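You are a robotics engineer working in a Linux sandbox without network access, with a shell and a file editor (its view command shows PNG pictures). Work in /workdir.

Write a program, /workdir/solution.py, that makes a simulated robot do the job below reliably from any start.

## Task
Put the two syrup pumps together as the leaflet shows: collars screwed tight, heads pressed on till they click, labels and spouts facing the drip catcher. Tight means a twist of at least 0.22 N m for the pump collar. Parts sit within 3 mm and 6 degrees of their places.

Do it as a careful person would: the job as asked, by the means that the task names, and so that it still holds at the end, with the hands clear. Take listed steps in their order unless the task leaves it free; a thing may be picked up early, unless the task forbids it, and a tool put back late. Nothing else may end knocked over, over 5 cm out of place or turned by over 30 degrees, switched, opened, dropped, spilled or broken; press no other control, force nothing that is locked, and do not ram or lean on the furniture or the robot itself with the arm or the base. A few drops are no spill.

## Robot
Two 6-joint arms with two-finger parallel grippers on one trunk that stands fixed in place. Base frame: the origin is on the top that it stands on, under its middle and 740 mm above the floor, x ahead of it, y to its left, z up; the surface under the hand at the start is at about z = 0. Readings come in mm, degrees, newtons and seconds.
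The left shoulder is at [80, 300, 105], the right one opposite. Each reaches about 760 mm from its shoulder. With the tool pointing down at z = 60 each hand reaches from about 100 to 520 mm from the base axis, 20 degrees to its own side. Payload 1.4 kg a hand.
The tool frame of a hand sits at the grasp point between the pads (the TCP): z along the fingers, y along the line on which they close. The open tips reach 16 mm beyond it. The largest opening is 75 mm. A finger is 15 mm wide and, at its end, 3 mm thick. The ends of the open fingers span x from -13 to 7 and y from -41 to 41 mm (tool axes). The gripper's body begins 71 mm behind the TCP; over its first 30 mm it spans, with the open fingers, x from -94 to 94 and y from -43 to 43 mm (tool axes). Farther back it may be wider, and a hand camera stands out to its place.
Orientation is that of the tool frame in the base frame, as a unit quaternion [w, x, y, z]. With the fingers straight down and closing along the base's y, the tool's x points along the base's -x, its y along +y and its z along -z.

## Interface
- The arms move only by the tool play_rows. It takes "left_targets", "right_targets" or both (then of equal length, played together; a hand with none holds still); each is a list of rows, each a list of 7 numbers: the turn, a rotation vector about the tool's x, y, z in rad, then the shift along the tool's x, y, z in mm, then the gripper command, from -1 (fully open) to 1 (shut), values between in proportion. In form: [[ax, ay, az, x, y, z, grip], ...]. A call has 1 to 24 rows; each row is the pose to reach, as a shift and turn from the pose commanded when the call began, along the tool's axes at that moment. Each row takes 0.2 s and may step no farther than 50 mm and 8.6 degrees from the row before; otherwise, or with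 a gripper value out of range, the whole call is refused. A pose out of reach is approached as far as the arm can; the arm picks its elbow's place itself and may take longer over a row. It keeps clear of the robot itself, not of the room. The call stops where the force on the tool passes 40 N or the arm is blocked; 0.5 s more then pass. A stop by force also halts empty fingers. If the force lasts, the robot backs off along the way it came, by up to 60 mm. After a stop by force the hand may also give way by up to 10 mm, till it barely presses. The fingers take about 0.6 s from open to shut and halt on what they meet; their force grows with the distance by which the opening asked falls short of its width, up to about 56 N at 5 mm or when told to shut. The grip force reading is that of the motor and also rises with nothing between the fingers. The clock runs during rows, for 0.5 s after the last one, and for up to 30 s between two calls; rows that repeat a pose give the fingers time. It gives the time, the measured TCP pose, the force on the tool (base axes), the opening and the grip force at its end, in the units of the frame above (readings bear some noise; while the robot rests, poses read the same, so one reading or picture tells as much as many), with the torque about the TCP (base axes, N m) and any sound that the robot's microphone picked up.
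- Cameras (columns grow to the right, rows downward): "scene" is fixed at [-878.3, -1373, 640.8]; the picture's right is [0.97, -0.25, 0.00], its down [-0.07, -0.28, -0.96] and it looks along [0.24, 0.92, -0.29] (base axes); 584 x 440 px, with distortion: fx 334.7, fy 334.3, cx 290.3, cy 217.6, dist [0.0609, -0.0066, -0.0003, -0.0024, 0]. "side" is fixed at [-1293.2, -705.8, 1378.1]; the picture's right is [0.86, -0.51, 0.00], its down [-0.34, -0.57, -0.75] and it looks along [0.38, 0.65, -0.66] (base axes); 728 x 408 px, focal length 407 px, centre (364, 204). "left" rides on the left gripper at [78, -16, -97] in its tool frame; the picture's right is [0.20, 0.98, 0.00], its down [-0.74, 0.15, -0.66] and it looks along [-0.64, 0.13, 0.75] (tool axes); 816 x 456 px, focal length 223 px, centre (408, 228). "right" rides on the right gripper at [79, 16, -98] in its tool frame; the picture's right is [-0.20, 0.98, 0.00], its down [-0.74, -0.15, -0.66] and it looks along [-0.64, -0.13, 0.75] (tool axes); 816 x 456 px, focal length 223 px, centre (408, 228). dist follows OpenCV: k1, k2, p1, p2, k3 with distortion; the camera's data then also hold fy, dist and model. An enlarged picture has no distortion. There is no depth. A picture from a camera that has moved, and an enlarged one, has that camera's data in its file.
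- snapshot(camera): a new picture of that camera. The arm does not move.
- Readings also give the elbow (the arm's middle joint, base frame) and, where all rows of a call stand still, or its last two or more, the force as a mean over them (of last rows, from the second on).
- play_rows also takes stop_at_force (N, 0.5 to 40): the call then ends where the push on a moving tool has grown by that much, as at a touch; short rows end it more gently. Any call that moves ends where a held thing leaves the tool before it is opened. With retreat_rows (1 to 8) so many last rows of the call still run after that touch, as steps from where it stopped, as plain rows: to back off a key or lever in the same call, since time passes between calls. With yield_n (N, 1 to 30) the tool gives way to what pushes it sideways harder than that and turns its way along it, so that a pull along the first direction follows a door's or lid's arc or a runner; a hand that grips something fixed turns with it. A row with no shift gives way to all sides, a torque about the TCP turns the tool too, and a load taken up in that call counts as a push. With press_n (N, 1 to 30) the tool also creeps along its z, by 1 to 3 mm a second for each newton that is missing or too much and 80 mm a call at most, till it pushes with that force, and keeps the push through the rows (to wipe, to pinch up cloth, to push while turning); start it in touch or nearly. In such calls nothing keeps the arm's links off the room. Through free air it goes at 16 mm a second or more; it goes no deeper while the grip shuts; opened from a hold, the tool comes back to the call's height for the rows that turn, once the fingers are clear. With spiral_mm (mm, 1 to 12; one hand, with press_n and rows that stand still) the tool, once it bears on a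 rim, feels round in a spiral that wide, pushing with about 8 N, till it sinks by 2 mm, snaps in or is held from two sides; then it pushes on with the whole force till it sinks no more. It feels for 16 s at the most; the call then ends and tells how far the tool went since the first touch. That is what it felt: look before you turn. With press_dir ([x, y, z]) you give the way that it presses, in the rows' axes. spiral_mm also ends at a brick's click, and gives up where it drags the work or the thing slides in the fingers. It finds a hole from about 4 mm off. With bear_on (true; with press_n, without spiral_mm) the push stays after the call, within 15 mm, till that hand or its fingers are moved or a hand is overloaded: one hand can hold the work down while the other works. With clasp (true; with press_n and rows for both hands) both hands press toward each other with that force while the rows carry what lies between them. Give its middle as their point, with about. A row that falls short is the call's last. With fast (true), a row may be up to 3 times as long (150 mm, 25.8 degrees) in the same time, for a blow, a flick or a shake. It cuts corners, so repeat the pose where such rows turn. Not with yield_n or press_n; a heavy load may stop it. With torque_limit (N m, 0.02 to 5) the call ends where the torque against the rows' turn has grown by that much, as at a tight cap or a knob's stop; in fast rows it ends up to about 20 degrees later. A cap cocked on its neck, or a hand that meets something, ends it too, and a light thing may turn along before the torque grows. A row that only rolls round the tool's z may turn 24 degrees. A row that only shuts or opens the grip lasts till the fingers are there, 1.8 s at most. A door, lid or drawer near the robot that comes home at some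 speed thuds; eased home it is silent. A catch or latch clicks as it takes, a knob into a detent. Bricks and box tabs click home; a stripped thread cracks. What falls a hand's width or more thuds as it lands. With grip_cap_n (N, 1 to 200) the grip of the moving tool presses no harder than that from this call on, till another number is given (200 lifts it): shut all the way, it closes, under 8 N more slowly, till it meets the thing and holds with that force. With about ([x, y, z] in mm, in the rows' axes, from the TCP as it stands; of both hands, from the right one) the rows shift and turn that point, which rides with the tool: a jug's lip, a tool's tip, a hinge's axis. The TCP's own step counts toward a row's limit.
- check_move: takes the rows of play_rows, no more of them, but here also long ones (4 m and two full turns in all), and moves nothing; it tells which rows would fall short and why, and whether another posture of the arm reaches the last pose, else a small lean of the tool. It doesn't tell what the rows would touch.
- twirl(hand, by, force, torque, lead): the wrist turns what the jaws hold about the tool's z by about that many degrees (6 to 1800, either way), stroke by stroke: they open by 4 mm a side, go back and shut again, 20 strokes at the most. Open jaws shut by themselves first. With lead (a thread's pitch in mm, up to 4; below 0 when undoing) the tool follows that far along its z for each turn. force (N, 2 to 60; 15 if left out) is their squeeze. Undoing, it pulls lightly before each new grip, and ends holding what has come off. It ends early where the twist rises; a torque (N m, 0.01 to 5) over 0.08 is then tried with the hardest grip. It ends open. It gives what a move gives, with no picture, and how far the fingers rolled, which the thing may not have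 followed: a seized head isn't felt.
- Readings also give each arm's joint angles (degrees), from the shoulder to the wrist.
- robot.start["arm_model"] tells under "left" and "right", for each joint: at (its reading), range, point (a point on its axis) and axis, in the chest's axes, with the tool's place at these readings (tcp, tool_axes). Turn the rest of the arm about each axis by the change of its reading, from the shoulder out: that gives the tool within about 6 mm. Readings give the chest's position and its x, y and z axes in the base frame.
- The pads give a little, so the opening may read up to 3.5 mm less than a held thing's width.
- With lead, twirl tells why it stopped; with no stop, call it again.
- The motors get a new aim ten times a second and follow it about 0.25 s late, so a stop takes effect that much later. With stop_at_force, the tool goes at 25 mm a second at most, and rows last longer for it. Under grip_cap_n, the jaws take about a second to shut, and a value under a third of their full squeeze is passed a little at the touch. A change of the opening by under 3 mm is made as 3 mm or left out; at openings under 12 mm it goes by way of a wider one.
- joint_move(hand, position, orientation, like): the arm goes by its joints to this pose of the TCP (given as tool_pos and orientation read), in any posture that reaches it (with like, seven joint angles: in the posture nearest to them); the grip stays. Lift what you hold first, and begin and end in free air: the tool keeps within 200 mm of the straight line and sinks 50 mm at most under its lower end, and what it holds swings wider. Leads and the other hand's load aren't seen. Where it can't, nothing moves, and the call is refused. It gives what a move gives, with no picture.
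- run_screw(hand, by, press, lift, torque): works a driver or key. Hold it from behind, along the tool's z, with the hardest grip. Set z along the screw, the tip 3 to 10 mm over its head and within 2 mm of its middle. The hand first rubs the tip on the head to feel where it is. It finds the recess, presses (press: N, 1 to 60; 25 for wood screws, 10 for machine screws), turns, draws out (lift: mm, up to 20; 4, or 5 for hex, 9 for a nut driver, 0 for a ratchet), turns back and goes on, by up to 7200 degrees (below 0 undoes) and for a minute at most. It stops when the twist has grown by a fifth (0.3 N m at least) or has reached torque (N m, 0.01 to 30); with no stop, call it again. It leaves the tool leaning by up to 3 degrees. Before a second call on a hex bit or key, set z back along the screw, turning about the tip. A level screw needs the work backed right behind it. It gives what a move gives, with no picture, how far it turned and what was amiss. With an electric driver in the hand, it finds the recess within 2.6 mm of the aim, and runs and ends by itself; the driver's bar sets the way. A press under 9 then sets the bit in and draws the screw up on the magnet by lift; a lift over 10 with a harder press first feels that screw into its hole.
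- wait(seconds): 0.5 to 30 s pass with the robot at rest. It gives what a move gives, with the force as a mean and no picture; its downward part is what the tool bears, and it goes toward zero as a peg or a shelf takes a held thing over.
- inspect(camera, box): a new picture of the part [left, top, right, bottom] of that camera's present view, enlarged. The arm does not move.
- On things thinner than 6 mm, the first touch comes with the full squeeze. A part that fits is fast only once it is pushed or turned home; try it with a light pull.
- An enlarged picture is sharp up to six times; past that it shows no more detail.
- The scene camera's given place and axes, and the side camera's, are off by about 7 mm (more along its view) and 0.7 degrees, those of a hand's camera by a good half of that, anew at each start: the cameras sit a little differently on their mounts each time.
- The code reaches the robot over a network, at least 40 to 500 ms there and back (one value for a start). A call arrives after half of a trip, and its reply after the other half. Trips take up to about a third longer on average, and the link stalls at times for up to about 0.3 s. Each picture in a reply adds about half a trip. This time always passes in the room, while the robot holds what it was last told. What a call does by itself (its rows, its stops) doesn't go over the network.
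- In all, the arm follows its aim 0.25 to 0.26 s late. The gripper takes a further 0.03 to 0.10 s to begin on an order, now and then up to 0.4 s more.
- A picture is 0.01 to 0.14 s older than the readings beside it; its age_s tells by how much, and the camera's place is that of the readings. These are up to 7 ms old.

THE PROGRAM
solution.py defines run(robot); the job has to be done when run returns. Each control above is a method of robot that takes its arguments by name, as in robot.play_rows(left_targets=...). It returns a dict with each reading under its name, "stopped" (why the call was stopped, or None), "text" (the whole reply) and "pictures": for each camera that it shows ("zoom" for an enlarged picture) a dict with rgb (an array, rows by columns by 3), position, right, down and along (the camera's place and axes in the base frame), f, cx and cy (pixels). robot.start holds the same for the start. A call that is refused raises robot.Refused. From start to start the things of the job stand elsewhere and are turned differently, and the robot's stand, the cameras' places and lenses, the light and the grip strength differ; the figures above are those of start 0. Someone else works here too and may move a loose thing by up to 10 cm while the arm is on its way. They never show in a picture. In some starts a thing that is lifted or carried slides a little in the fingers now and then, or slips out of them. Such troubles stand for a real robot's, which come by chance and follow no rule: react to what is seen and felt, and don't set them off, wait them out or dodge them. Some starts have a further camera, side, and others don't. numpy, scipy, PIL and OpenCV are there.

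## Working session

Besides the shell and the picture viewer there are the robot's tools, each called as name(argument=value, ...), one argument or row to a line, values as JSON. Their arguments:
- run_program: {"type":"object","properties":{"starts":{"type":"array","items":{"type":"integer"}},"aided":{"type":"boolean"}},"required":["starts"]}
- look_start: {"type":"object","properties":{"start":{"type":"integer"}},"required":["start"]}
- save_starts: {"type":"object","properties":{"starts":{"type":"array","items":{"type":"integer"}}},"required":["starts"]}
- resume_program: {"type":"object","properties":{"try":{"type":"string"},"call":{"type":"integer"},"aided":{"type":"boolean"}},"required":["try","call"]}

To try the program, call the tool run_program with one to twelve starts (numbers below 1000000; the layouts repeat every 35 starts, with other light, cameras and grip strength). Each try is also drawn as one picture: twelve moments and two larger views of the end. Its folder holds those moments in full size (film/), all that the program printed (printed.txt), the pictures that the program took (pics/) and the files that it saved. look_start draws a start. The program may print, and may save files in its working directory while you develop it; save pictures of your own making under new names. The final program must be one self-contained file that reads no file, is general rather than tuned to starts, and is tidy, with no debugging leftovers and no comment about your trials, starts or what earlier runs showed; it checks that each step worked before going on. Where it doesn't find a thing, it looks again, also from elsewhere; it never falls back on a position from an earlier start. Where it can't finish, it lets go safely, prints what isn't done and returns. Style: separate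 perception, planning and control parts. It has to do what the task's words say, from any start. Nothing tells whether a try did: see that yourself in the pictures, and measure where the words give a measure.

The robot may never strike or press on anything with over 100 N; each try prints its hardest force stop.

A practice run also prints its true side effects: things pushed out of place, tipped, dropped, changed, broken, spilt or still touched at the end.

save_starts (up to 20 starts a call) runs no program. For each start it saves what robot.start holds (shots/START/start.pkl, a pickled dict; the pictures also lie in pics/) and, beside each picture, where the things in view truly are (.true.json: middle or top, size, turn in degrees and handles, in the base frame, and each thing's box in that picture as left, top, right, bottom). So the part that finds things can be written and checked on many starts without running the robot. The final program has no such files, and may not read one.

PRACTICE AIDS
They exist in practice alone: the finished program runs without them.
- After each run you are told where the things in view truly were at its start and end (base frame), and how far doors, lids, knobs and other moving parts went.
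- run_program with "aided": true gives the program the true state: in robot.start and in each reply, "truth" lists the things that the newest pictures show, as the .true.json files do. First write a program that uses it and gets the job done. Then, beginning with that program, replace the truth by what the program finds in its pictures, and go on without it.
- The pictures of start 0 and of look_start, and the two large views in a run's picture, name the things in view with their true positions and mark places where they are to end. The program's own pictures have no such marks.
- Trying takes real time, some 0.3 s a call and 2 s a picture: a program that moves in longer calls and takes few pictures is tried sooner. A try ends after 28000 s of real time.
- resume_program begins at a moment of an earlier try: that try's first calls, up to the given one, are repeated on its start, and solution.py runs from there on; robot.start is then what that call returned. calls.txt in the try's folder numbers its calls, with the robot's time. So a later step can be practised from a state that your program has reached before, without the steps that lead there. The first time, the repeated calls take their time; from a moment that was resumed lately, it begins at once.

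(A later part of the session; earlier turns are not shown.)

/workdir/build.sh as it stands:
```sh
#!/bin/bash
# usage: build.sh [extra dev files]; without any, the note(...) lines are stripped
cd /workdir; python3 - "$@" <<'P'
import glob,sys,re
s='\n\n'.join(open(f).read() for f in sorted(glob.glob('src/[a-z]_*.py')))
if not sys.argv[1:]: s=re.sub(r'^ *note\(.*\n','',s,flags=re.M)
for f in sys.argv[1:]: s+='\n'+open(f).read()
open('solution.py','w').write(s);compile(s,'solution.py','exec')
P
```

```bash
cd /workdir && cat src/o_job.py; cat devlog.py; cat res.sh
```

```text
# ======================================================================================
# The job
# ======================================================================================

ATTEMPTS = 7
FITTINGS = {
    "jar": Fitting(entry=40, release=0, rest=0, slack=5),
    "barrel": Fitting(entry=134, release=35, rest=16.3, slack=12, over=("jar",), guide=60),
    "spring": Fitting(entry=149, release=137, rest=81.3, slack=5, over=("jar", "barrel"), spare=10),
    "plunger": Fitting(entry=149, release=114.2, rest=114.2, slack=12, over=("jar", "barrel")),
    "collar": Fitting(entry=189, release=129, rest=129, slack=5, over=("jar", "barrel", "plunger"), guide=27),
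    "head": Fitting(entry=189, release=185, rest=185, slack=3, over=("jar", "collar", "plunger"), clicks=True),
}
CATCHER_OFFSET, SHOVE_GAP = 19.0, 14.0


@dataclass
class Pump:
    """One pump: its jar's kind, that jar's socket on the stand, and the parts fitted so far with their heights."""
    jar: str
    socket: np.ndarray
    parts: dict = field(default_factory=dict)
    heights: dict = field(default_factory=dict)
    clicked: bool = False

    def kind(self, role):
        return self.jar if role == "jar" else role

    def add(self, role, thing, seat, height):
        thing.pose, thing.fitted = seat @ shift(z=height), True
        self.parts[role], self.heights[role] = thing, height

    def remove(self, role):
        self.parts.pop(role).fitted = False


class Job:
    """The steps of the leaflet. Each one can be taken up again after a setback, and ends with a check."""

    def __init__(self, robot):
        self.rig = Rig(robot)
        self.scene, self.shunned = self.rig.scene, []
        self.pumps = [Pump(jar, shift(x, SOCKET_Y, STAND_FLOOR)) for jar, x in zip(JARS, (-SOCKET_X, SOCKET_X))]

    def steps(self):
        steps = [("look over the table", self.rig.survey), ("put the drip catcher in its tray", self.fit_catcher)]
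        for role, pump in itertools.product(FITTINGS, self.pumps):
            steps.append((f"fit the {pump.kind(role)}" + f" of the {pump.jar}" * (role != "jar"), partial(self.fit, pump, role)))
            if role == "collar":
                steps.append((f"tighten the collar of the {pump.jar}", partial(self.tighten, pump)))
        steps += [(f"set the head of the {pump.jar} right", partial(self.set_head, pump)) for pump in self.pumps]
        return steps + [("take the hands clear", self.park)]

    def run(self):
        steps = self.steps()
        while steps and self.persist(steps[0][1]):
            steps.pop(0)
        if steps:
            self.persist(self.park)
            print("Not done: " + "; ".join(name for name, _ in steps) + ".")
        else:
            print("Both pumps are assembled.")

    def persist(self, step):
        """Tries a step till it works, and sets things in order after each setback; tells whether it worked."""
        self.shunned, mislaid = [], []
        for attempt in range(ATTEMPTS):
            try:
                if attempt:
                    self.free_hands()
                while mislaid:
                    self.rig.search_around(mislaid.pop())
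                step()
                return True
            except Setback as setback:
                print(f"Setback: {setback}.")
                note('SETBACK %s' % setback + _tb.format_exc()[-700:])
                if isinstance(setback, Mislaid) and not setback.thing.fitted:
                    mislaid.append(setback.thing)
        return False

    def free_hands(self):
        for arm in self.rig.arms.values():
            if arm.held and not arm.held.fitted:
                put_aside(self.rig, arm)
            elif arm.grip > 0:
                release(arm)
            self.rig.withdraw(arm)

    def park(self):
        self.free_hands()
        for arm in self.rig.arms.values():
            self.rig.park(arm)

    def loose(self, kind):
        """The things of a kind that aren't fitted yet; the table is searched again if none is known."""
        for searched in range(2):
            things = [thing for thing in self.scene.of(kind) if not thing.fitted]
            if things:
                return things
            if not searched:
                self.rig.search_everywhere(4)
        raise Setback(f"no {kind} can be found")

    @property
    def stand(self):
        return self.loose("stand")[0]

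    def fit_catcher(self):
        """Lays the catcher on the tray's rim, where the fingers have room, and pushes it till it drops in."""
        stand, catcher = self.stand, (self.scene.of("catcher") or self.loose("catcher"))[0]
        for _ in range(4):
            local = Body(catcher.shape, inverse(stand.pose) @ catcher.pose)
            x, y = local.middle[:2] - (0, TRAY_Y)
            note('catcher at %.1f %.1f top %.1f yaw %.1f' % (x, y, local.bounds[1][2], yaw_of(local.pose)))
            if abs(x) < 4 and abs(y) < 4 and local.bounds[1][2] < STAND_FLOOR + CATCHER_TOP + 3.2:
                catcher.fitted = True
                return
            if abs(x) > 12 or not -30 < y < 4 or abs(wrap(yaw_of(local.pose), 180)) > 12 or catcher.is_tumbled:
                self.lay_catcher(stand, catcher)
                continue
            heading, (half, gap) = ((90 * np.sign(x), (80, abs(x))) if abs(x) > 2.5 and y > -5 else (0, (27, abs(y))))
            way = shift(0, TRAY_Y, TRAY_RIM + 3) @ pose(turn(2, heading)) @ shift(y=-half - gap - SHOVE_GAP)
            shove(self.rig, catcher, stand, way, gap + SHOVE_GAP - 5)
            self.rig.confirm(stand, 1.0, 1.0)
            for guess in (shift(0, TRAY_Y, STAND_FLOOR), local.pose):
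                catcher.pose = stand.pose @ guess
                if self.rig.confirm(catcher, 3.0, 2.0, 2.5).shown:
                    break
            else:
                raise Mislaid(catcher, "the catcher isn't in its tray")
        raise Setback("the catcher doesn't drop into its tray")

    def lay_catcher(self, stand, catcher):
        on_rim = shift(0, TRAY_Y - CATCHER_OFFSET, TRAY_RIM)
        arm, goal = bring(self.rig, catcher, Place(plumb(stand.pose @ on_rim), final=True, spare=9), self.shunned)
        on_rim = inverse(plumb(stand.pose)) @ goal
        for gap in (20, 10):
            self.rig.measure_held(arm)
            find_stand(self.rig, arm, stand)
            goal = plumb(stand.pose) @ on_rim
            arm.settle(moved(goal, UP * gap) @ inverse(arm.load))
        arm.lower(moved(goal, UP * -3) @ inverse(arm.load), 1.5, steered=5)
        release(arm, 9)
        catcher.pose = goal
        self.rig.withdraw(arm)

    def seat(self, pump):
        """The frame at the foot of a pump, as far as it is known."""
        socket = self.stand.pose @ pump.socket
        return upright(*(pump.parts["jar"].pose if pump.parts else socket)[:3, 3], yaw_of(socket))

    def locate(self, pump, roles, arm):
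        """The frame at the foot of a pump, with its axis through the top of the last of some parts as an arm sees it."""
        if not roles:
            find_stand(self.rig, arm, self.stand)
        seat, spread, fits = self.seat(pump), 2.0, []
        for role in roles:
            part, height = pump.parts[role], pump.heights[role]
            part.pose = upright(*seat[:2, 3], seat[2, 3] + height, yaw_of(part.pose))
            fits.append(self.rig.measure(arm, part, spread, 2.0, 0.7))
            if fits[-1].shown:
                top = apply(part.pose, UP * part.shape.high[2])
                seat, spread = upright(*top - UP * (part.shape.high[2] + height), yaw_of(seat)), 0.7
        if fits and all(fit.refuted for fit in fits):
            raise Mislaid(self.stand, f"the {pump.jar} isn't where it was")
        return seat

    def fit(self, pump, role):
        in_doubt = role in pump.parts
        if not in_doubt:
            self.place(pump, role)
        self.check(pump, role, in_doubt)

    def place(self, pump, role):
        """Fetches a part and puts it onto its seat. One that slips right over its seat may have fallen into it."""
        fitting, seat = FITTINGS[role], self.seat(pump)
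        things = sorted(self.loose(pump.kind(role)), key=lambda thing: norm(thing.middle - seat[:3, 3]))
        thing = things[len(self.shunned) // 3 % len(things)]
        arm, goal = bring(self.rig, thing, fitting.place(seat), self.shunned)
        try:
            seat = insert(self.rig, arm, goal, partial(self.locate, pump, fitting.over), fitting)
        except Mislaid as setback:
            if setback.thing is thing:
                pump.add(role, thing, seat, fitting.rest)
            raise
        pump.clicked = fitting.clicks
        release(arm, fitting.spare)
        pump.add(role, thing, seat, HEAD_HOME if pump.clicked else fitting.rest)
        self.rig.withdraw(arm)

    def check(self, pump, role, in_doubt):
        """Makes sure that a part rests on its seat; one that doesn't counts as loose again."""
        thing, fitting, seat = pump.parts[role], FITTINGS[role], self.seat(pump)
        if role == "spring":
            arm = self.rig.look_at(apply(seat, UP * 152), [], distance=130.0, elevations=(84, 90))
            if arm:
                self.locate(pump, ("barrel",), arm)
                self.rig.measure(arm, thing, 0.7, 2.0, 0.7)
            return
        fit = self.rig.confirm(thing, 1.5, 3.0, 1.5)
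        error = difference(thing.pose, seat @ shift(z=pump.heights[role]))
        note('rests %s %s' % (thing.kind, error))
        if not fit.shown and (in_doubt or fit.refuted):
            pump.remove(role)
            raise Mislaid(thing, f"the {thing.kind} isn't on its seat")
        if norm(error[3:5]) > 4 or abs(error[5]) > 3.5 and role != "head":
            pump.remove(role)
            raise Setback(f"the {thing.kind} hasn't gone all the way in")

    def tighten(self, pump):
        collar, jar = pump.parts["collar"], pump.parts["jar"]
        screw(self.rig, collar, jar, self.shunned)
        self.rig.confirm(collar, 1.0, 3.0, 1.0)
        self.rig.confirm(jar, 1.0)
        pump.heights["collar"] = collar.pose[2, 3] - jar.pose[2, 3]
        note('tight at %.1f' % pump.heights["collar"])
        if pump.heights["collar"] > COLLAR_TIGHT + 2:
            raise Setback("the collar binds before the end of its thread")

    def set_head(self, pump):
        """Sees to it that a head has clicked and that its spout points at the catcher."""
        head = pump.parts["head"]
        for _ in range(3):
            if not self.rig.confirm(head, 1.5, 3.0, 1.0).shown:
                raise Setback("the head can't be seen")
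            seat = upright(*head.pose[:2, 3], self.seat(pump)[2, 3], yaw_of(self.stand.pose))
            note('head %s' % difference(head.pose, seat))
            if pump.clicked and abs(wrap(yaw_of(head.pose) - yaw_of(seat))) < 3:
                return
            move = Planner(self.scene, self.rig.models, head).nudge(upright(*head.pose[:3, 3], yaw_of(seat)), self.shunned)
            if move is None:
                raise Setback("there is no room to take hold of the head")
            self.shunned.append(move)
            arm = take(self.rig, head, move)
            self.rig.measure_held(arm)
            arm.settle(upright(*head.pose[:3, 3], yaw_of(seat)) @ inverse(arm.load), 0.6)
            if not pump.clicked:
                arm.clicked = False
                pump.clicked = press_home(arm, seat)
            release(arm)
            self.rig.withdraw(arm)
        raise Setback("the head doesn't click and face the catcher")


def run(robot):
    Job(robot).run()

# ---------------------------------------------------------------- dev only
import pickle as _pk, time as _tm, traceback as _tb, base64 as _b64
np.set_printoptions(precision=1,suppress=True,linewidth=170)
_T=[0];_R=[None];_N=[]
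class Logged:
    def __init__(s,robot,n=0):
        s._r=robot;s.start=robot.start;s.Refused=robot.Refused;s.log=[];s.n=n;s._rec('start',{},robot.start);_R[0]=s
    def _rec(s,name,kw,r):
        d={k:v for k,v in r.items() if k!='pictures'};d['pictures']={}
        for c,p in r.get('pictures',{}).items():
            d['pictures'][c]={k:v for k,v in p.items() if k!='rgb'}
            cv2.imwrite(f'im{s.n:04d}{c}.png',p['rgb'][...,::-1])
        s.log.append((s.n,name,kw,d));s.n+=1;s.last=r;_T[0]=r.get('time',_T[0])
        for l in r.get('text','').split('\n'):
            if any(w in l.lower() for w in('sound','click','thud','crack','heard','microphone')): note('SOUND '+l[:150])
    def __getattr__(s,name):
        def call(**kw):
            r=getattr(s._r,name)(**kw);s._rec(name,kw,r);return r
        return call
    def save(s): _pk.dump(s.log,open('log.pkl','wb'));_pk.dump(_N,open('fits.pkl','wb'))
def _vd(v):
    n=[e[0] for e in _R[0].log if e[3]['pictures']][-1] if not hasattr(v,'n') else v.n
    return dict(n=n,hand=v.hand,focal=v.focal,centre=v.centre,joints=v.joints,play=v.play,opening=v.opening,camera=v.camera,mount=v.mount)
_view=Arm.view
def _numbered(self,box=None):
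    v=_view(self,box);v.n=_R[0].n-1;return v
Arm.view=_numbered
def note(text,thing=None,fit=None,views=(),others=(),axes=None):
    R=_R[0]
    if R is None: return
    if fit is not None:
        d=difference(pose(fit.pose[:3,:3],apply(fit.pose,thing.shape.middle)),pose(thing.pose[:3,:3],thing.middle))
        if axes is not None: d=np.r_[d[:3]@axes[:3,:3],d[3:]@axes[:3,:3]]
        _N.append(dict(text=text,kind=thing.kind,before=thing.pose.copy(),pose=fit.pose,support=fit.support,views=[_vd(v) for v in views],others=[(o.kind,o.pose.copy()) for o in others if hasattr(o,'kind')]))
        text='#%d %s %s s%.2f n%d d%s at %s'%(len(_N)-1,text,thing.kind,fit.support,fit.seen,d,fit.pose[:3,3])
    open('notes.txt','a').write('%d t%.0f %s\n'%(R.n-1,_T[0],text))
def checkpoint(job,name):
    rig=job.rig;S=rig.scene;T=S.things+S.lost
    st=dict(n=_R[0].n-1,models={h:m.values for h,m in rig.models.items()},things=[(t.kind,t.pose,t.fitted) for t in T],labels=[t.label_known for t in T],lost=len(S.lost),heights=np.int8(S.clutter.shape.heights),extent=S.extent,
        pumps=[({r:T.index(t) for r,t in p.parts.items()},p.heights,p.clicked) for p in job.pumps],
        arms={h:dict(joints=a.joints,opening=a.opening,hold=a.hold and a.hold.__dict__,grip=a.grip,play=a.play,aim=a.aim,lead=a.lead,load=a.load,held=T.index(a.held) if a.held else None) for h,a in rig.arms.items()},name=name)
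    _pk.dump(st,open(f'state_{name}.pkl','wb'));note('CHECKPOINT %s'%name);_R[0].save()
def restore(job,st):
    rig=job.rig;S=rig.scene
    for h,v in st['models'].items(): rig.models[h].values=v
    T=[Thing(SHAPES[k],p,k,f,l) for (k,p,f),l in zip(st['things'],st['labels'])];S.things,S.lost=T[:len(T)-st['lost']],T[len(T)-st['lost']:];S.clutter=Body(Relief(np.float64(st['heights']),2*CELL),shift(*WORK_AREA[0]));S.extent=st['extent']
    for p,(parts,heights,clicked) in zip(job.pumps,st['pumps']): p.parts,p.heights,p.clicked={r:T[i] for r,i in parts.items()},heights,clicked
    for h,d in st['arms'].items():
        a=rig.arms[h];a.grip,a.play,a.aim,a.lead,a.load=d['grip'],d['play'],d['aim'],d['lead'],d['load'];a.hold=d['hold'] and Hold(**d['hold']);a.held=None if d['held'] is None else T[d['held']]
HOOKS={}
def run(robot):
    st=_pk.loads(_b64.b64decode(STATE)) if 'STATE' in globals() else None
    R=Logged(robot,st['n'] if st else 0);job=Job(R);steps=job.steps();first=0
    if st: restore(job,st);first=st['name']+1
    def wrapped(k,name,f):
        def g():
            note('STEP %d %s'%(k,name));f();checkpoint(job,k)
            if k in HOOKS: HOOKS[k](job)
        return name,g
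    job.steps=lambda:[wrapped(k,*s) for k,s in enumerate(steps)][first:globals().get('LAST',99)+1]
    try:
        if 'first' in HOOKS: HOOKS['first'](job)
        job.run()
    except Exception as e:
        note(_tb.format_exc());print('CRASH',repr(e)[:200])
    finally:
        note('cpu %.0f'%_tm.process_time());R.save()
#!/bin/bash
# usage: res.sh run checkpoint [exp file]  -> builds solution.py that resumes there; prints the call number
cd /workdir; python3 - "$1" "$2" <<'P'
import sys,pickle,base64
b=open(f'runs/{sys.argv[1]}/state_{sys.argv[2]}.pkl','rb').read();open('/tmp/state.py','w').write('STATE=%r\n'%base64.b64encode(b).decode());print('call',pickle.loads(b)['n'])
P
./build.sh devlog.py /tmp/state.py $3
```

```bash
cd /workdir && cat src/e_finding.py src/f_scene.py
```

```text
# ======================================================================================
# Perception: finding things by their colours
# ======================================================================================

TABLE, GREY, WHITE, DARK, BLUE, BROWN, YELLOW, SPECKLED = range(8)
LEVELS = np.array([4.0, 9.0, 15.0, 22.0, 30.0, 42.0, 56.0, 72.0, 95.0, 120.0])
CELL = 3.0
WORK_AREA = np.array([[-39.0, -780.0], [720.0, 840.0]])


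@dataclass(frozen=True)
class Look:
    """How many things of a kind there are, and how they show.

    period: the turn after which one looks alike (0 if it is round). support: the share of its
    edges that pictures usually show. tilts: how it can rest, the usual way first.
    """
    count: int
    colour: int
    period: float
    support: float
    tilts: tuple = (0,)


LOOKS = {
    "leaflet": Look(2, WHITE, 360, 0.4),
    "brown jar": Look(1, BROWN, 90, 0.36, (0, 90)),
    "honey jar": Look(1, YELLOW, 90, 0.36, (0, 90)),
    "drainer": Look(2, BLUE, 360, 0.48),
    "stand": Look(1, GREY, 360, 0.5),
    "catcher": Look(1, GREY, 180, 0.62, (0, 180)),
    "barrel": Look(2, WHITE, 0, 0.6, (85,)),
    "plunger": Look(2, WHITE, 0, 0.55, (0, 94)),
    "collar": Look(2, DARK, 0, 0.62, (0, 180, 90)),
    "head": Look(2, GREY, 360, 0.62, (0, 180, 110, -110)),
    "spring": Look(2, SPECKLED, 0, 0.42, (0, 90)),
}


def resting(kind, tilt=0.0, x=0.0, y=0.0, yaw=0.0):
    """The pose of a thing that lies on the table with its middle over (x, y)."""
    shape = SHAPES[kind]
    rotation = turn(2, yaw) @ turn(1 if kind == "head" else 0, tilt)
    middle = rotation @ shape.middle
    return pose(rotation, (x - middle[0], y - middle[1], -(shape.surface @ rotation[2]).min()))


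def ramp(values, low, high):
    return np.clip((values - low) / (high - low), 0, 1)


def tones(view):
    """Brightness, redness and yellowness of each pixel, on logarithmic scales."""
    red, green, blue = np.moveaxis(np.log(smoothed(view, 1) + 4), -1, 0)
    return np.stack([(red + green + blue) / 3, red - green, green - blue], -1)


def robot_mask(view):
    if "robot" not in view.cache:
        view.cache["robot"] = covered(view, [*view.own_hand(), *view.robot], 3)
    return view.cache["robot"]


def table_tone(view):
    """The typical tone of the table in a view."""
    pixels, depth = view.project(np.mgrid[0:440:8, -430:430:8, 0:1].reshape(3, -1).T.astype(float))
    column, row = np.round(pixels[view.inside(pixels, depth)]).astype(int).T
    free = ~robot_mask(view)[row, column]
    samples = tones(view)[row[free], column[free]] if free.sum() > 50 else tones(view)[::4, ::4].reshape(-1, 3)
    warm = samples[(np.abs(samples[:, 1] - 0.23) < 0.14) & (np.abs(samples[:, 2] - 0.37) < 0.14)]
    return np.median(warm if len(warm) > len(samples) / 5 else samples, 0)


def colour_shares(view):
    """How far each pixel has each of the colours, judged against the table's tone."""
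    bright, red, yellow = np.moveaxis(tones(view) - table_tone(view), -1, 0)
    detail = np.abs(bright - cv2.GaussianBlur(bright, (0, 0), 4.0))
    blue = ramp(-red, 0.19, 0.25)
    grey = ramp(-0.55 * red - 0.83 * yellow, 0.05, 0.15) * (1 - blue)
    return np.stack([1 - ramp(np.hypot(red, yellow), 0.06, 0.14), grey, grey * ramp(bright, -0.5, 0.1),
                     grey * ramp(-bright, -0.45, 0.1), blue,
                     ramp(red, 0.12, 0.25) * ramp(-red, -0.9, -0.7) * ramp(-yellow, -0.9, -0.65),
                     ramp(yellow, 0.5, 0.8) * ramp(-red, -0.6, -0.4),
                     ramp(cv2.GaussianBlur(detail, (0, 0), 1.2), 0.04, 0.14) * ramp(-yellow, -0.25, -0.1) * (1 - blue)],
                    -1).astype(np.float32)


class Evidence:
    """The colours that several views agree on, at each cell and level over a part of the table."""

    def __init__(self, views, hidden=(), area=WORK_AREA):
        self.corner, self.size = area[0], ((area[1] - area[0]) / CELL).astype(int)
        self.cells = cells = np.moveaxis(np.indices(self.size), 0, -1) * CELL + self.corner
        self.taken = np.zeros(self.size, np.uint8)
        sums = np.zeros((len(LEVELS), *self.size, 9), np.float32)
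        for view in views:
            free = np.float32(~(robot_mask(view) | covered(view, hidden, 2)))[..., None]
            shares = np.concatenate([colour_shares(view) * free, free], -1)
            slant = np.hypot(norm(cells - view.eye[:2]), view.eye[2])
            ahead = (cells - view.eye[:2]) @ view.camera[:2, 2] + (40 - view.eye[2]) * view.camera[2, 2] > 60
            weight = np.float32(ahead * np.minimum(1, 400 / slant) ** 3 * np.minimum(1, view.eye[2] / slant / 0.6))
            lens = np.array([[view.focal, 0, view.centre[0]], [0, view.focal, view.centre[1]], [0, 0, 1]])
            for level, total in zip(LEVELS, sums):
                plane = np.column_stack([(0, CELL, 0), (CELL, 0, 0), np.append(self.corner, level) - view.eye])
                total += weight[..., None] * cv2.warpPerspective(
                    shares, lens @ view.camera[:3, :3].T @ plane, tuple(map(int, self.size[::-1])),
                    flags=cv2.INTER_LINEAR | cv2.WARP_INVERSE_MAP)
        self.seen = sums[..., -1]
        self.shares = np.moveaxis(sums[..., :-1] / (self.seen[..., None] + 0.02), -1, 0)
        self.ground = self.shares[TABLE] + self.shares[BLUE]

    def explain(self, thing):
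        """Takes a known thing out of the evidence; only a drainer may have other things on it."""
        footprint = np.zeros(self.size, np.uint8)
        for skin in thing.shape.skins:
            outline = np.round((apply(thing.pose, skin)[:, :2] - self.corner) / CELL).astype(np.int32)
            cv2.fillConvexPoly(footprint, cv2.convexHull(np.ascontiguousarray(outline[:, ::-1])), 1)
        self.taken |= footprint
        self.shares[BLUE if thing.kind == "drainer" else slice(GREY, None)] *= ~ndimage.binary_dilation(footprint)

    def _mean(self, volume, cells, offsets):
        """Mean of a volume over offsets (x, y in mm and a level's number) from each cell."""
        where = np.clip(cells[:, None] + np.round(offsets[:, :2] / CELL).astype(int), 0, self.size - 1)
        return volume[offsets[:, 2].astype(int), where[..., 0], where[..., 1]].mean(1)

    def candidates(self, kind, tilt, count):
        """The best places, as (score, pose), where the kind's colour fills its form and stops around it."""
        look, radius = LOOKS[kind], SHAPES[kind].radius
        inner, outer = template(kind, tilt)
        volume = self.shares[look.colour] ** 2
        surround = np.maximum(volume, 0.7 - self.ground)
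        stride = max(int(radius / 45), 1)
        core = inner[np.argmin(norm(inner[:, :2]) + 0.01 * inner[:, 2])]
        likely = ndimage.maximum_filter(volume[int(core[2])], 2 * int(norm(core[:2]) / CELL) + 3) > 0.12
        cells = np.argwhere(likely[::stride, ::stride]) * stride
        period = 360 if tilt % 180 else look.period or 1
        found = []
        for yaw in np.arange(0, period, np.clip(500 / radius, 4, 15)):
            within, around = inner @ turn(2, yaw).T, outer @ turn(2, yaw).T
            best = cells[np.argsort(self._mean(surround, cells, around[::10]) - self._mean(volume, cells, within[::8]))[:1000]]
            score = self._mean(volume, best, within) - self._mean(surround, best, around)
            found += [(score[k], *best[k] * CELL + self.corner, yaw) for k in np.argsort(-score)[:500]]
        found, chosen = np.array(sorted(found, reverse=True)).reshape(-1, 4), []
        while len(found) and len(chosen) < count and found[0, 0] > 0.08:
            score, x, y, yaw = found[0]
            chosen.append((score, resting(kind, tilt, x, y, yaw)))
            found = found[(norm(found[:, 1:3] - (x, y)) > 0.6 * radius) | (np.abs(wrap(found[:, 3] - yaw, period)) > 50)]
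        return chosen

    def clutter(self):
        """A body that encloses all that is neither bare table nor explained."""
        unknown = ~ndimage.binary_dilation(self.taken, iterations=4) & (self.seen[0] > 0.05)
        filled = np.logical_and.accumulate(self.shares[TABLE, :7] < 0.25) & unknown
        filled = ndimage.binary_opening(filled, np.ones((1, 4, 4)))[:, ::2, ::2]
        heights = np.where(filled, LEVELS[:7, None, None] + 5, -1).max(0)
        return Body(Relief(heights, 2 * CELL), shift(*self.corner))


class Relief(Shape):
    """A shape given by its height over each cell of a grid."""

    def __init__(self, heights, step):
        levels = np.arange(0, 96, step)
        self.heights, self.step = heights, step
        self.grid = np.float32((ndimage.distance_transform_edt(levels > heights[..., None]) - 0.5) * step)
        self.low, self.high = np.zeros(3), (np.array(self.grid.shape) - 1) * step
        self.middle, self.radius = self.high / 2, norm(self.high) / 2

    def without(self, bodies):
        """The relief cleared where bodies, posed in its frame, stand."""
        heights = self.heights.copy()
        for body in bodies:
            low, high = np.maximum(np.array(body.bounds)[:, :2] / self.step + [[-2], [3]], 0).astype(int)
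            heights[low[0]:high[0], low[1]:high[1]] = -1
        return Relief(heights, self.step)


@lru_cache(maxsize=None)
def template(kind, tilt):
    """Offsets (x, y, level's number) that lie within a resting thing, and just around it."""
    shape, frame = SHAPES[kind], resting(kind, tilt)
    ticks = np.linspace(-1, 1, 121) * (shape.radius + 12)
    offsets = np.stack(np.meshgrid(ticks, ticks, np.arange(len(LEVELS)), indexing="ij"), -1).reshape(-1, 3)
    points = apply(inverse(frame), np.column_stack([offsets[:, :2], LEVELS[offsets[:, 2].astype(int)]]))
    distance = np.min([solid.distance(points) for solid in shape.solids], 0)
    inside = distance < -0.5
    footprint = np.repeat(distance.reshape(-1, len(LEVELS)).min(1), len(LEVELS))
    around = (footprint > 4) & (footprint < 12) & np.isin(offsets[:, 2], np.unique(offsets[inside, 2])[:3])
    if kind == "leaflet":
        front = (points[:, 1] < -65) & (offsets[:, 2] == 0)
        inside, around = (distance < 1.5) & front, (footprint > 4) & (footprint < 25) & front
    if kind == "plunger":
        inside &= points[:, 2] > 28
        around = (distance > 3) & (distance < 8) & (points[:, 2] > 28)
    if kind == "head" and tilt == 0:
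        spout_level = LEVELS[offsets[:, 2].astype(int)] == 22
        inside, around = inside & spout_level, (distance > 3) & (distance < 10) & spout_level
    pick = np.random.default_rng(0).choice
    return offsets[pick(np.flatnonzero(inside), 120)], offsets[pick(np.flatnonzero(around), 120)]
# ======================================================================================
# Perception: the things on the table
# ======================================================================================

JARS = ("brown jar", "honey jar")
LEAST_SHARE = 0.68


@dataclass(eq=False)
class Thing(Body):
    """A body of a known kind.

    fitted: it has reached its place in the assembly. label_known: its frame has the label on the -y side.
    """
    kind: str
    fitted: bool = False
    label_known: bool = False

    @property
    def is_tumbled(self):
        return abs(lean_of(self.pose) - LOOKS[self.kind].tilts[0]) > 10

    @property
    def is_standing_jar(self):
        return self.kind in JARS and not self.is_tumbled


def heading_axes(frame):
    """Axes whose z is vertical and whose x is the level direction across the frame's z."""
    across = np.cross(UP, frame[:3, 2]) if 20 < lean_of(frame) < 160 else frame[:3, 0] * (1, 1, 0)
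    return np.column_stack([unit(across), np.cross(UP, unit(across)), UP])


def loose_freedom(thing, spread, height, lean):
    """Likely motions of a thing that rests near its pose: spread and height in mm, lean in degrees."""
    lying, is_round = 20 < lean_of(thing.pose) < 160, LOOKS[thing.kind].period == 0
    spin = 0.0 if is_round and not lying else min(np.degrees(1.3 * spread / thing.shape.radius), 10)
    return freedom([lean, 0.0 if is_round and lying else lean, spin], [spread, spread, height], heading_axes(thing.pose))


def overlap(first, second):
    """How deep the first body reaches into the second, taken without its hollows."""
    if norm(first.middle - second.middle) > first.shape.radius + second.shape.radius:
        return 0.0
    points = apply(inverse(second.pose), np.vstack([first.points, first.middle]))
    return -min(solid.distance(points).min() for solid in second.shape.solids)


def nearest_views(views, body, count):
    showing = [view for view in views if view.inside(*view.project(body.middle), border=-20)]
    return sorted(showing, key=lambda view: norm(view.eye - body.middle) / view.focal)[:count]


def label_votes(jar, views, occluders):
    """For each of a jar's four sides: how much of it the views show, and how much of that shows a label's edge."""
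    spots = np.array([[(x, LABEL[0, 1], edge + way * step) for x in np.linspace(-15, 15, 8)
                       for edge, way in ((LABEL[0, 2], 1), (LABEL[2, 2], -1))] for step in (5.0, -6.0)])
    votes = np.zeros((4, 2))
    for side, view in itertools.product(range(4), views):
        frame = jar.pose @ pose(turn(2, 90 * side))
        points = apply(frame, spots.reshape(-1, 3))
        pixels, depth = view.project(points)
        seen = view.inside(pixels, depth)
        for other in (*view.own_hand(), *view.robot, *occluders):
            seen[seen] = ~other.hides(points[seen], view.eye, 3.0)
        seen, facing = seen.reshape(2, -1).all(0), -frame[:3, 1] @ unit(view.eye - points.mean(0))
        if facing > 0.15 and seen.sum() > 3:
            column, row = np.round(pixels.reshape(2, -1, 2)[:, seen]).astype(int).transpose(2, 0, 1)
            within, beside = smoothed(view, 1)[row, column, 2] + 6
            weight = seen.mean() * min(facing * view.focal / depth.mean() * 4, 1) ** 2
            votes[side] += weight * np.array([1, np.mean(within > 1.6 * beside)])
    return votes


class Scene:
    """All that is known to be on the table.

    lost: things whose places aren't known any more. unsure: regions to keep out of till they are found.
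    """

    def __init__(self):
        self.things, self.lost, self.unsure, self.clutter, self.extent = [], [], [], None, None

    def of(self, *kinds):
        return [thing for thing in self.things if thing.kind in kinds]

    def others(self, *things):
        return [other for other in self.things if other not in things]

    def obstacles(self, *without):
        return self.others(*without) + ROBOT_BASE + self.unsure + ([self.clutter] if self.clutter else [])

    def missing(self):
        return [kind for kind in ("stand", *HOLDS) if len(self.of(kind)) < LOOKS[kind].count]

    def move(self, thing, frame):
        """Gives a thing a new pose; what has been fitted to the stand goes along with it."""
        for part in self.things if thing.kind == "stand" else ():
            if part.fitted:
                part.pose = frame @ inverse(thing.pose) @ part.pose
        thing.pose = frame

    def forget(self, thing):
        if thing in self.things:
            self.things.remove(thing)
            self.lost.append(thing)

    def _add(self, found):
        """Takes in a thing that was found, as one that had been lost if there is one of its kind."""
        for thing in [thing for thing in self.lost if thing.kind == found.kind][:1]:
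            self.lost.remove(thing)
            self.move(thing, found.pose)
            found, thing.label_known = thing, False
        self.things.append(found)
        if self.clutter:
            local = Body(found.shape, inverse(self.clutter.pose) @ found.pose)
            self.clutter.shape = self.clutter.shape.without([local])

    def evidence(self, views, area=WORK_AREA):
        evidence = Evidence(views, self.of("leaflet", *JARS), area)
        for thing in self.things:
            evidence.explain(thing)
        return evidence

    def _guesses(self, kind, evidence, tilts):
        guesses = [guess for tilt in tilts for guess in evidence.candidates(kind, tilt, 4 + 3 * LOOKS[kind].count)]
        if kind == "plunger":
            sockets = [drainer.pose @ shift(DRAINER_SOCKET_X, 0, DRAINER_FLOOR) for drainer in self.of("drainer")]
            guesses = [(0.5, socket) for socket in sockets] + [
                guess for guess in guesses if all(norm((guess[1] - socket)[:2, 3]) > 20 for socket in sockets)]
        return [(score, Thing(SHAPES[kind], frame, kind)) for score, frame in sorted(guesses, key=lambda guess: -guess[0])]

    def _refined(self, guess, views, any_way_up):
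        """The guess fitted to the views, and its support as a share of what is usual."""
        look, views = LOOKS[guess.kind], nearest_views(views, guess, 9)
        height, lean = {"barrel": (4, 5), "head": (5, 3)}.get(guess.kind, (2.5, 0.3))
        if any_way_up and guess.kind in HOLDS:
            height, lean = height + RANDOM.uniform(0, 6), lean + RANDOM.uniform(0, 9)
        for spread, needed in ((np.clip(guess.shape.radius / 10, 4, 12), 0.55), (3, 0)):
            fit = fit_pose(guess, loose_freedom(guess, spread, height, lean), views, self.things, most=100)
            guess, support = replace(guess, pose=fit.pose), fit.support / look.support * (fit.seen > 30)
            if support < needed:
                break
        return guess, support

    def _has_room(self, thing, others):
        nested = (("plunger", "drainer"), ("drainer", "plunger"))
        return all(overlap(thing, other) < 4 and norm(thing.middle - other.middle) > 10 for other in others
                   if (thing.kind, other.kind) not in nested and not (thing.kind == "stand" and other.fitted))

    def _best_apart(self, found, count):
        """The best of the found things that leave room for each other and for the known ones."""
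        chosen = []
        for _, support, thing in sorted(found, key=lambda entry: -entry[0]):
            if support > LEAST_SHARE and len(chosen) < count and self._has_room(thing, self.things + [c for _, c in chosen]):
                chosen.append((support, thing))
        return chosen

    def _search(self, kind, evidence, views, any_way_up):
        """Adds the things of a kind that are missing, as far as the views show them."""
        look, missing, found = LOOKS[kind], LOOKS[kind].count - len(self.of(kind)), []
        guesses = self._guesses(kind, evidence, look.tilts if any_way_up else look.tilts[:1])
        for attempt, share in enumerate((0, 1 / 2, 1 / 4, 3 / 4, 0, 1 / 2)):
            for score, guess in guesses:
                spin = share * (720 if guess.is_tumbled and kind in JARS else look.period)
                jitter = RANDOM.normal(size=6) * (0, 0, 3, 2, 2, 0) * attempt + (0, 0, spin, 0, 0, 0)
                pivot = guess.pose[:3, 3] if kind == "head" else guess.middle
                thing, support = self._refined(replace(guess, pose=displaced(guess.pose, pivot, jitter)), views, any_way_up)
                found.append((support + 0.6 * score, support, thing))
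            chosen = self._best_apart(found, missing)
            sure = [thing for support, thing in chosen if support > 1]
            if kind == "leaflet" or (len(sure) == missing and kind not in JARS):
                break
            guesses = guesses[:1] if sure and kind in JARS else [
                (score, guess) for score, guess in guesses if score > 0.5 * guesses[0][0]
                and all(norm(guess.middle - thing.middle) > thing.shape.radius for thing in sure)]
        for support, thing in chosen:
            note('found %s s%.2f lean %.0f at %s' % (kind, support, lean_of(thing.pose), thing.middle))
            self._add(thing)
            evidence.explain(thing)

    def take_stock(self, kinds, views, area=WORK_AREA, any_way_up=False):
        """Searches the views for the things of some kinds that are missing."""
        evidence = self.evidence(views, area)
        for kind in kinds:
            if len(self.of(kind)) < LOOKS[kind].count:
                self._search(kind, evidence, views, any_way_up)

    def _is_gone(self, thing, views):
        fit = fit_pose(thing, loose_freedom(thing, 3, 2.5, 1.5), nearest_views(views, thing, 6), self.others(thing), most=100)
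        return fit.seen > 50 and fit.support < 0.8 * LOOKS[thing.kind].support

    def update(self, views, area):
        """Brings what is known of an area up to date with new views."""
        doubted = [thing for thing in self.of(*list(LOOKS)[1:]) if not thing.fitted
                   and (np.clip(thing.middle[:2], *area) == thing.middle[:2]).all() and self._is_gone(thing, views)]
        for thing in doubted:
            self.forget(thing)
        note('doubted %s' % [thing.kind for thing in doubted])
        self.take_stock(list(LOOKS)[1:], views, area, any_way_up=True)
        for thing in doubted:
            if thing in self.lost and self._has_room(thing, self.things):
                self.lost.remove(thing)
                self.things.append(thing)
        for jar in self.of(*JARS):
            self.face_label(jar, views)
        self.unsure = []

    def face_label(self, jar, views):
        """Turns a jar's frame so that the label is on its -y side; tells whether that side is known."""
        if not jar.label_known:
            seen, labelled = label_votes(jar, views, self.others(jar)).T
            scores = np.minimum(seen, 1.5) * (labelled / (seen + 1e-6) - 0.45)
            second, first = np.argsort(scores)[-2:]
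            note('label %s %s %s' % (jar.kind, seen, labelled))
            if scores[first] - scores[second] > 0.3:
                jar.pose, jar.label_known = jar.pose @ pose(turn(2, 90 * first)), True
        return jar.label_known

    def table_level(self, views):
        """How high some views place the feet of the known things."""
        fits = [fit_pose(thing, loose_freedom(thing, 3, 3, 0.3), nearest_views(views, thing, 6), self.others(thing))
                for thing in self.of(*JARS, "drainer", "stand", "catcher")]
        return np.median([0.0] + [fit.pose[2, 3] for fit in fits if fit.support > 0.35 and fit.seen > 100])

    def map_the_rest(self, views):
        """Notes what else lies about, and how far the parts are spread over the table."""
        self.clutter = self.evidence(views).clutter()
        places = np.array([thing.middle[:2] for thing in self.things if thing.kind in HOLDS] + [[150, 0], [400, 0]])
        self.extent = np.array([[120, places[:, 1].min()], [min(places[:, 0].max(), 520), places[:, 1].max()]])
```

```bash
cd /workdir && cat src/d_fitting.py; cat pl.py; cat edit.py; cat stats.py; cat tr.py; cat show.py; ls runs | tail -30
```

```text
# ======================================================================================
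# Perception: measuring a pose by the edges in pictures
# ======================================================================================

RANDOM = np.random.default_rng(0)
FAIR_SUPPORT, GOOD_SUPPORT = 0.42, 0.6


@dataclass
class Fit:
    """A measured pose, the share of its edges that the pictures show, and how many were in sight."""
    pose: np.ndarray
    support: float
    seen: int

    @property
    def shown(self):
        return self.seen > 20 and self.support > FAIR_SUPPORT

    @property
    def refuted(self):
        return self.seen > 60 and self.support < 0.75 * FAIR_SUPPORT


def freedom(turns, shifts, axes=np.eye(3)):
    """Columns of likely turns (degrees) and shifts (mm) about and along the given axes."""
    columns = np.kron(np.eye(2), axes) * np.concatenate([turns, shifts])
    return columns[:, norm(columns.T) > 0]


def displaced(frame, pivot, motion):
    return shift(*pivot) @ small_motion(motion) @ shift(*-pivot) @ frame


def smoothed(view, step):
    octave = int(max(np.round(np.log2(step)), 0))
    if octave not in view.cache:
        view.cache[octave] = cv2.GaussianBlur(view.rgb, (0, 0), 0.7 * 2 ** octave)
    return view.cache[octave].astype(np.float32)


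def edges_across(view, pixels, across, step, count=5):
    """Offsets (pixels) and strengths of the clearest picture edges along lines across the given points."""
    ticks, along = np.arange(-18, 19) * step, across[:, ::-1] * (1, -1)
    picture = smoothed(view, step)
    line = pixels[:, None] + ticks[:, None] * across[:, None]
    colours = np.array([cv2.remap(picture, (line + k * 1.6 * max(step, 1) * along[:, None]).astype(np.float32), None,
                                  cv2.INTER_LINEAR, borderMode=cv2.BORDER_REPLICATE) for k in (-1, 0, 1)])
    slopes = (colours[:, :, 2:] - colours[:, :, :-2]) / min(step, 1)
    slope = norm(slopes.mean(0))
    clarity = slope * (slope / (norm(slopes).mean(0) + 1e-6)) ** 2 / (colours[1, :, 1:-1].mean(-1) + 50)
    before, here, after = slope[:, :-2], slope[:, 1:-1], slope[:, 2:]
    strengths = np.where((here > before) & (here >= after), 1 - 1 / (1 + (clarity[:, 1:-1] / 0.09) ** 2), 0)
    offsets = ticks[2:-2] + step * np.clip((before - after) / (2 * (before + after - 2 * here) - 1e-6), -1, 1)
    best = np.argsort(-strengths * (1 - 0.3 * np.abs(ticks[2:-2]) / ticks[-1]), axis=1)[:, :count]
    return np.take_along_axis(offsets, best, 1), np.take_along_axis(strengths, best, 1)


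def visible_edges(view, body, occluders, most):
    """Edge points of the body that the view should show: places, pixels, pixel normals and pixels per mm."""
    scale = view.focal / max(view.project(body.middle)[1], 60.0)
    points, ways = body.shape.edges(apply(inverse(body.pose), view.eye), 3.0 / scale)
    points, ways = apply(body.pose, points), ways @ body.pose[:3, :3].T
    pixels, depth = view.project(points)
    along = view.project(points + ways)[0] - pixels
    keep = np.flatnonzero(view.inside(pixels, depth, 4.0) & (norm(along) > 0.15 * view.focal / np.maximum(depth, 1)))
    keep = keep[::len(keep) // (2 * most) + 1]
    for other, margin in [(other, 0.5) for other in view.own_hand()] + [(body, -0.35)] + [
            (other, -0.35) for other in occluders]:
        keep = keep[~other.hides(points[keep], view.eye, margin)]
    return points[keep], pixels[keep], unit(along[keep])[:, ::-1] * (1, -1), view.focal / depth[keep]


def edge_clues(view, body, pivot, motions, share, occluders, most):
    """For the body's edge points: pixels moved per motion, nearby picture edges, and the noise to expect."""
    points, pixels, across, scale = visible_edges(view, body, occluders, most)
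    if len(points) < 6:
        return None
    travel = np.cross(np.radians(motions[:3].T)[:, None], points - pivot) + motions[3:].T[:, None]
    rates = ((view.project(points + 0.01 * travel)[0] - pixels) * across).sum(-1).T / 0.01
    step = max(0.6, (2.5 * share * np.percentile(norm(rates), 90) + 3) / 16)
    offsets, strengths = edges_across(view, pixels, across, step)
    noise = np.maximum(np.hypot(0.55, 0.2 * scale), 0.7 * step)
    return rates / noise[:, None], offsets / noise[:, None], strengths, np.full(len(points), 1 / (2 + len(points) / 40))


def best_state(state, share, rates, offsets, strengths, weights):
    """The motion, near the given one, that lays most edge points on picture edges."""
    strengths = strengths / (1 + 0.15 * strengths.sum(1, keepdims=True))

    def matches(steps, width):
        misses = offsets - (steps @ rates.T)[..., None]
        return misses, strengths * np.exp(-0.5 * (misses / width) ** 2)

    def scores(steps, likeness):
        return np.log(0.12 + likeness) @ weights - 0.5 * ((state + steps) ** 2).sum(1)

    ticks = np.arange(-30.0, 31.0)
    table = (strengths[:, None] * np.exp(-0.5 * ((offsets[:, None] - ticks[:, None]) / 2.0) ** 2)).sum(-1)
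    steps = RANDOM.normal(size=(int(40 + 900 * share), len(state))) * share * 1.1
    steps[0] = 0
    cells = np.clip(np.round(steps @ rates.T).astype(int) + 30, 0, 60)
    steps = steps[np.argsort(-scores(steps, table[np.arange(len(table)), cells]))[:int(6 + 20 * share)]]
    products = (rates[:, :, None] * rates[:, None]).reshape(len(rates), -1)
    for width in (2.5, 2.0, 2.0, 1.5, 1.5, 1.2, 1.0, 1.0, 1.0, 1.0):
        misses, likeness = matches(steps, width)
        pull = likeness / (0.12 + likeness.sum(-1, keepdims=True)) * weights[:, None] / width ** 2
        stiffness = (pull.sum(-1) @ products).reshape(-1, len(state), len(state)) + np.eye(len(state))
        force = (pull * misses).sum(-1) @ rates - state - steps
        steps = steps + 1.4 * np.linalg.solve(stiffness, force[..., None])[..., 0]
    return state + steps[np.argmax(scores(steps, matches(steps, 1.0)[1].sum(-1)))]


def fit_pose(body, motions, views, occluders=(), pivot=None, most=200):
    """Moves the body, within the given likely motions, till its edges lie on those of the views."""
    pivot = body.middle if pivot is None else pivot
    occluders = [other for other in occluders if norm(other.middle - body.middle) < other.shape.radius + 260]
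    doubt = (np.radians(norm(motions[:3].T)) * body.shape.radius + norm(motions[3:].T)).max()
    shares = [1.0] + [0.3 ** k for k in range(1, 5) if doubt * 0.3 ** (k - 1) > 0.8] + [0.0]
    state = np.zeros(motions.shape[1])
    for share in shares:
        trial = Body(body.shape, displaced(body.pose, pivot, motions @ state))
        clues = [edge_clues(view, trial, pivot, motions, share, occluders, most) for view in views]
        if not any(clues):
            return Fit(body.pose, 0.0, 0)
        rates, offsets, strengths, weights = (np.concatenate(part) for part in zip(*filter(None, clues)))
        before, state = state, best_state(state, share, rates, offsets, strengths, weights)
    misses = offsets - (rates @ (state - before))[:, None]
    shown = (strengths * np.exp(-0.5 * (misses / 1.3) ** 2)).max(1)
    return Fit(displaced(body.pose, pivot, motions @ state), float(np.average(shown, weights=weights)), len(shown))
exec(open('dev.py').read())
def job_state(run,k):
    S,M,st=load_state(f'runs/{run}/state_{k}.pkl')
    for t,l in zip(S.things,st['labels']): t.label_known=l
    return S,M,st
def seat_of(S,i): 
    s=S.of('stand')[0].pose@shift((-SOCKET_X,SOCKET_X)[i],SOCKET_Y,STAND_FLOOR);return plumb(s)
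def goal_of(S,t,i=1):
    if t.kind=='catcher': return Place(plumb(S.of('stand')[0].pose@shift(0,TRAY_Y-CATCHER_OFFSET,TRAY_RIM)),final=True,spare=9)
    return FITTINGS['jar' if t.kind in JARS else t.kind].place(seat_of(S,JARS.index(t.kind) if t.kind in JARS else i))
def report(S,M,t,i=1):
    P=Planner(S,M,t);a=P._options(P._start(lift_to_free(S,t)))[0];b=P._options(goal_of(S,t,i))[0];t0=time.time();m=P.next_move(goal_of(S,t,i),[])
    print(t.kind,t.middle.round(),'lean %.0f'%lean_of(t.pose),'start',np.isfinite(a).sum(1),a.min(1).round(1),'end',np.isfinite(b).sum(1),b.min(1).round(1),'direct %.1f'%(a+b).min(),m and (m.hand,m.place.final),'%.0fs'%(time.time()-t0))
    return P,m
if __name__=='__main__':
    for a in sys.argv[1:]:
        run,k,kind=a.split(':');S,M,st=job_state(run,k)
        for t in S.of(kind):
            if not t.fitted: report(S,M,t)
def why(S,M,t,grasps=None,n=8):
    out=[]
    for h in HANDS:
        for g in grasps or grasps_of(t.kind):
            T=t.pose@g.pose;st=np.array([T,T@shift(z=-27),T@shift(z=-55),moved(T,UP*25)]);q=M[h].motor_angles(st);jm=joint_margin(q).min()
            if jm<-5 or abs(T[2,1])>.27: continue
            c={getattr(o,'kind',None) or 'B%d'%k:Space(M[h],[o],g.hold.width+16,floor=-99).survey(q)[0].min() for k,o in enumerate(S.obstacles(t)[::-1]) if k<4 or norm(o.middle-t.middle)<300}
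            sp=Space(M[h],[],g.hold.width+16);own=sp._own_clearance(q).min();low=sp.survey(q)[1].min();c={k:round(v) for k,v in c.items() if v<min(own-.01,8)}
            out.append((min([jm-1.5,own,low-1]+list(c.values())),h,g.pose[:3,3].round(),round(lean_of(T@pose(TOOL_DOWN))),'jm %.0f own %.0f low %.0f'%(jm,own,low),c))
    for o in sorted(out,key=lambda o:-o[0])[:n]: print(*o[1:])
def sub(p,*pairs):
    p='/workdir/src/'+p;s=open(p).read()
    for a,b in zip(pairs[::2],pairs[1::2]):
        assert s.count(a)==1,(p,a[:60],s.count(a));s=s.replace(a,b)
    open(p,'w').write(s)
def between(p,a,b,new):
    p='/workdir/src/'+p;s=open(p).read();i=s.index(a);j=s.index(b,i) if b else len(s);open(p,'w').write(s[:i]+new+s[j:])
import glob,re,sys,collections,numpy as np
np.set_printoptions(precision=2,suppress=True,linewidth=170)
sup=collections.defaultdict(list);rest=collections.defaultdict(list);ev=[]
for f in sorted(sum((glob.glob(f'runs/{a}_start*/notes.txt') for a in sys.argv[1:]),[])):
    run=f.split('/')[1];L=open(f).read().split('\n');best={};step=''
    for l in L:
        if ' STEP ' in l and l[0]!=' ': step=l.split()[3]
        if 'SETBACK' in l and run=='018_start38': break
        m=re.match(r'(\d+) t\d+ #(\d+) (\w+) ([a-z ]+) s([\d.]+) n(\d+)',l)
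        if m: k=(m[1],m[3],m[4].split()[-1]);best[k]=max(best.get(k,(0,)),(float(m[5]),int(m[6]),m[2],step))
        m=re.match(r'\d+ t\d+ rests ([a-z ]+) \[(.*)\]',l)
        if m: rest[m[1].split()[-1]].append([float(x) for x in m[2].split()])
        if ' blocked ' in l: ev.append(run[4:]+' '+l[:80])
    for k,v in best.items():
        sup[k[1:]].append(v[0])
        if v[0]<.5 and not(k[2]=='spring' and k[1]=='measure'): ev.append('%s step %s call %s %s %s s%.2f n%d f%s'%(run[4:],v[3],k[0],k[1],k[2],v[0],v[1],v[2]))
for k,v in sorted(sup.items()): print(k,len(v),np.percentile(v,[2,10,50]))
for k,v in rest.items(): v=np.array(v);print('rests',k,len(v),'side',np.percentile(np.hypot(v[:,3],v[:,4]),[50,100]),'z',np.percentile(v[:,5],[0,50,100]))
print('\n'.join(ev))
# tr.py run word a-b : true poses of things as they change
import pickle,sys
L=pickle.load(open(f'runs/{sys.argv[1]}/log.pkl','rb'));a,b=map(int,sys.argv[3].split('-')) if sys.argv[3:] else (0,99999);seen=set()
for n,name,kw,r in L:
    for t in r.get('truth',[]):
        k=(t['name'],tuple(t.get('centre',())),round(t.get('tilt',0)/3))
        if any(w in t['name'] for w in sys.argv[2].split(',')) and a<=n<=b and k not in seen: seen.add(k);print(n,t['name'],t['centre'],'yaw',t.get('yaw'),'tilt',t.get('tilt',0))
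# show.py run item...   item: #fit or picture number ; options w= c=
exec(open('dev.py').read())
run=sys.argv[1];o=dict(w=560,c=3);ims=[];F=None
for a in sys.argv[2:]:
    if '=' in a: o[a[0]]=int(a[2:]);continue
    r=run
    if ':' in a: r,a=a.split(':');F=None
    if a[0]=='f': F=F or load_fits(r);im=fit_image(F[int(a[1:])])
    else: im=cv2.convertScaleAbs(cv2.imread(sorted(glob.glob(f'runs/{r}/im{int(a):04d}*.png'))[-1]),alpha=1.5)
    cv2.putText(im,a,(8,30),0,1,(0,0,255),2);ims.append(im)
    if r!=run: F=None
sheet(ims,o['c'],o['w'])
010_start5
011_start0
012_start0
013_start0
013_start13
013_start9
014_start9
015_start0
015_start1
015_start4
015_start8
016_start0
016_start1
016_start4
016_start8
017_start4
018_start35
018_start36
018_start37
018_start38
018_start39
018_start40
018_start41
018_start42
018_start43
018_start44
018_start45
018_start46
019_start35
019_start45
```

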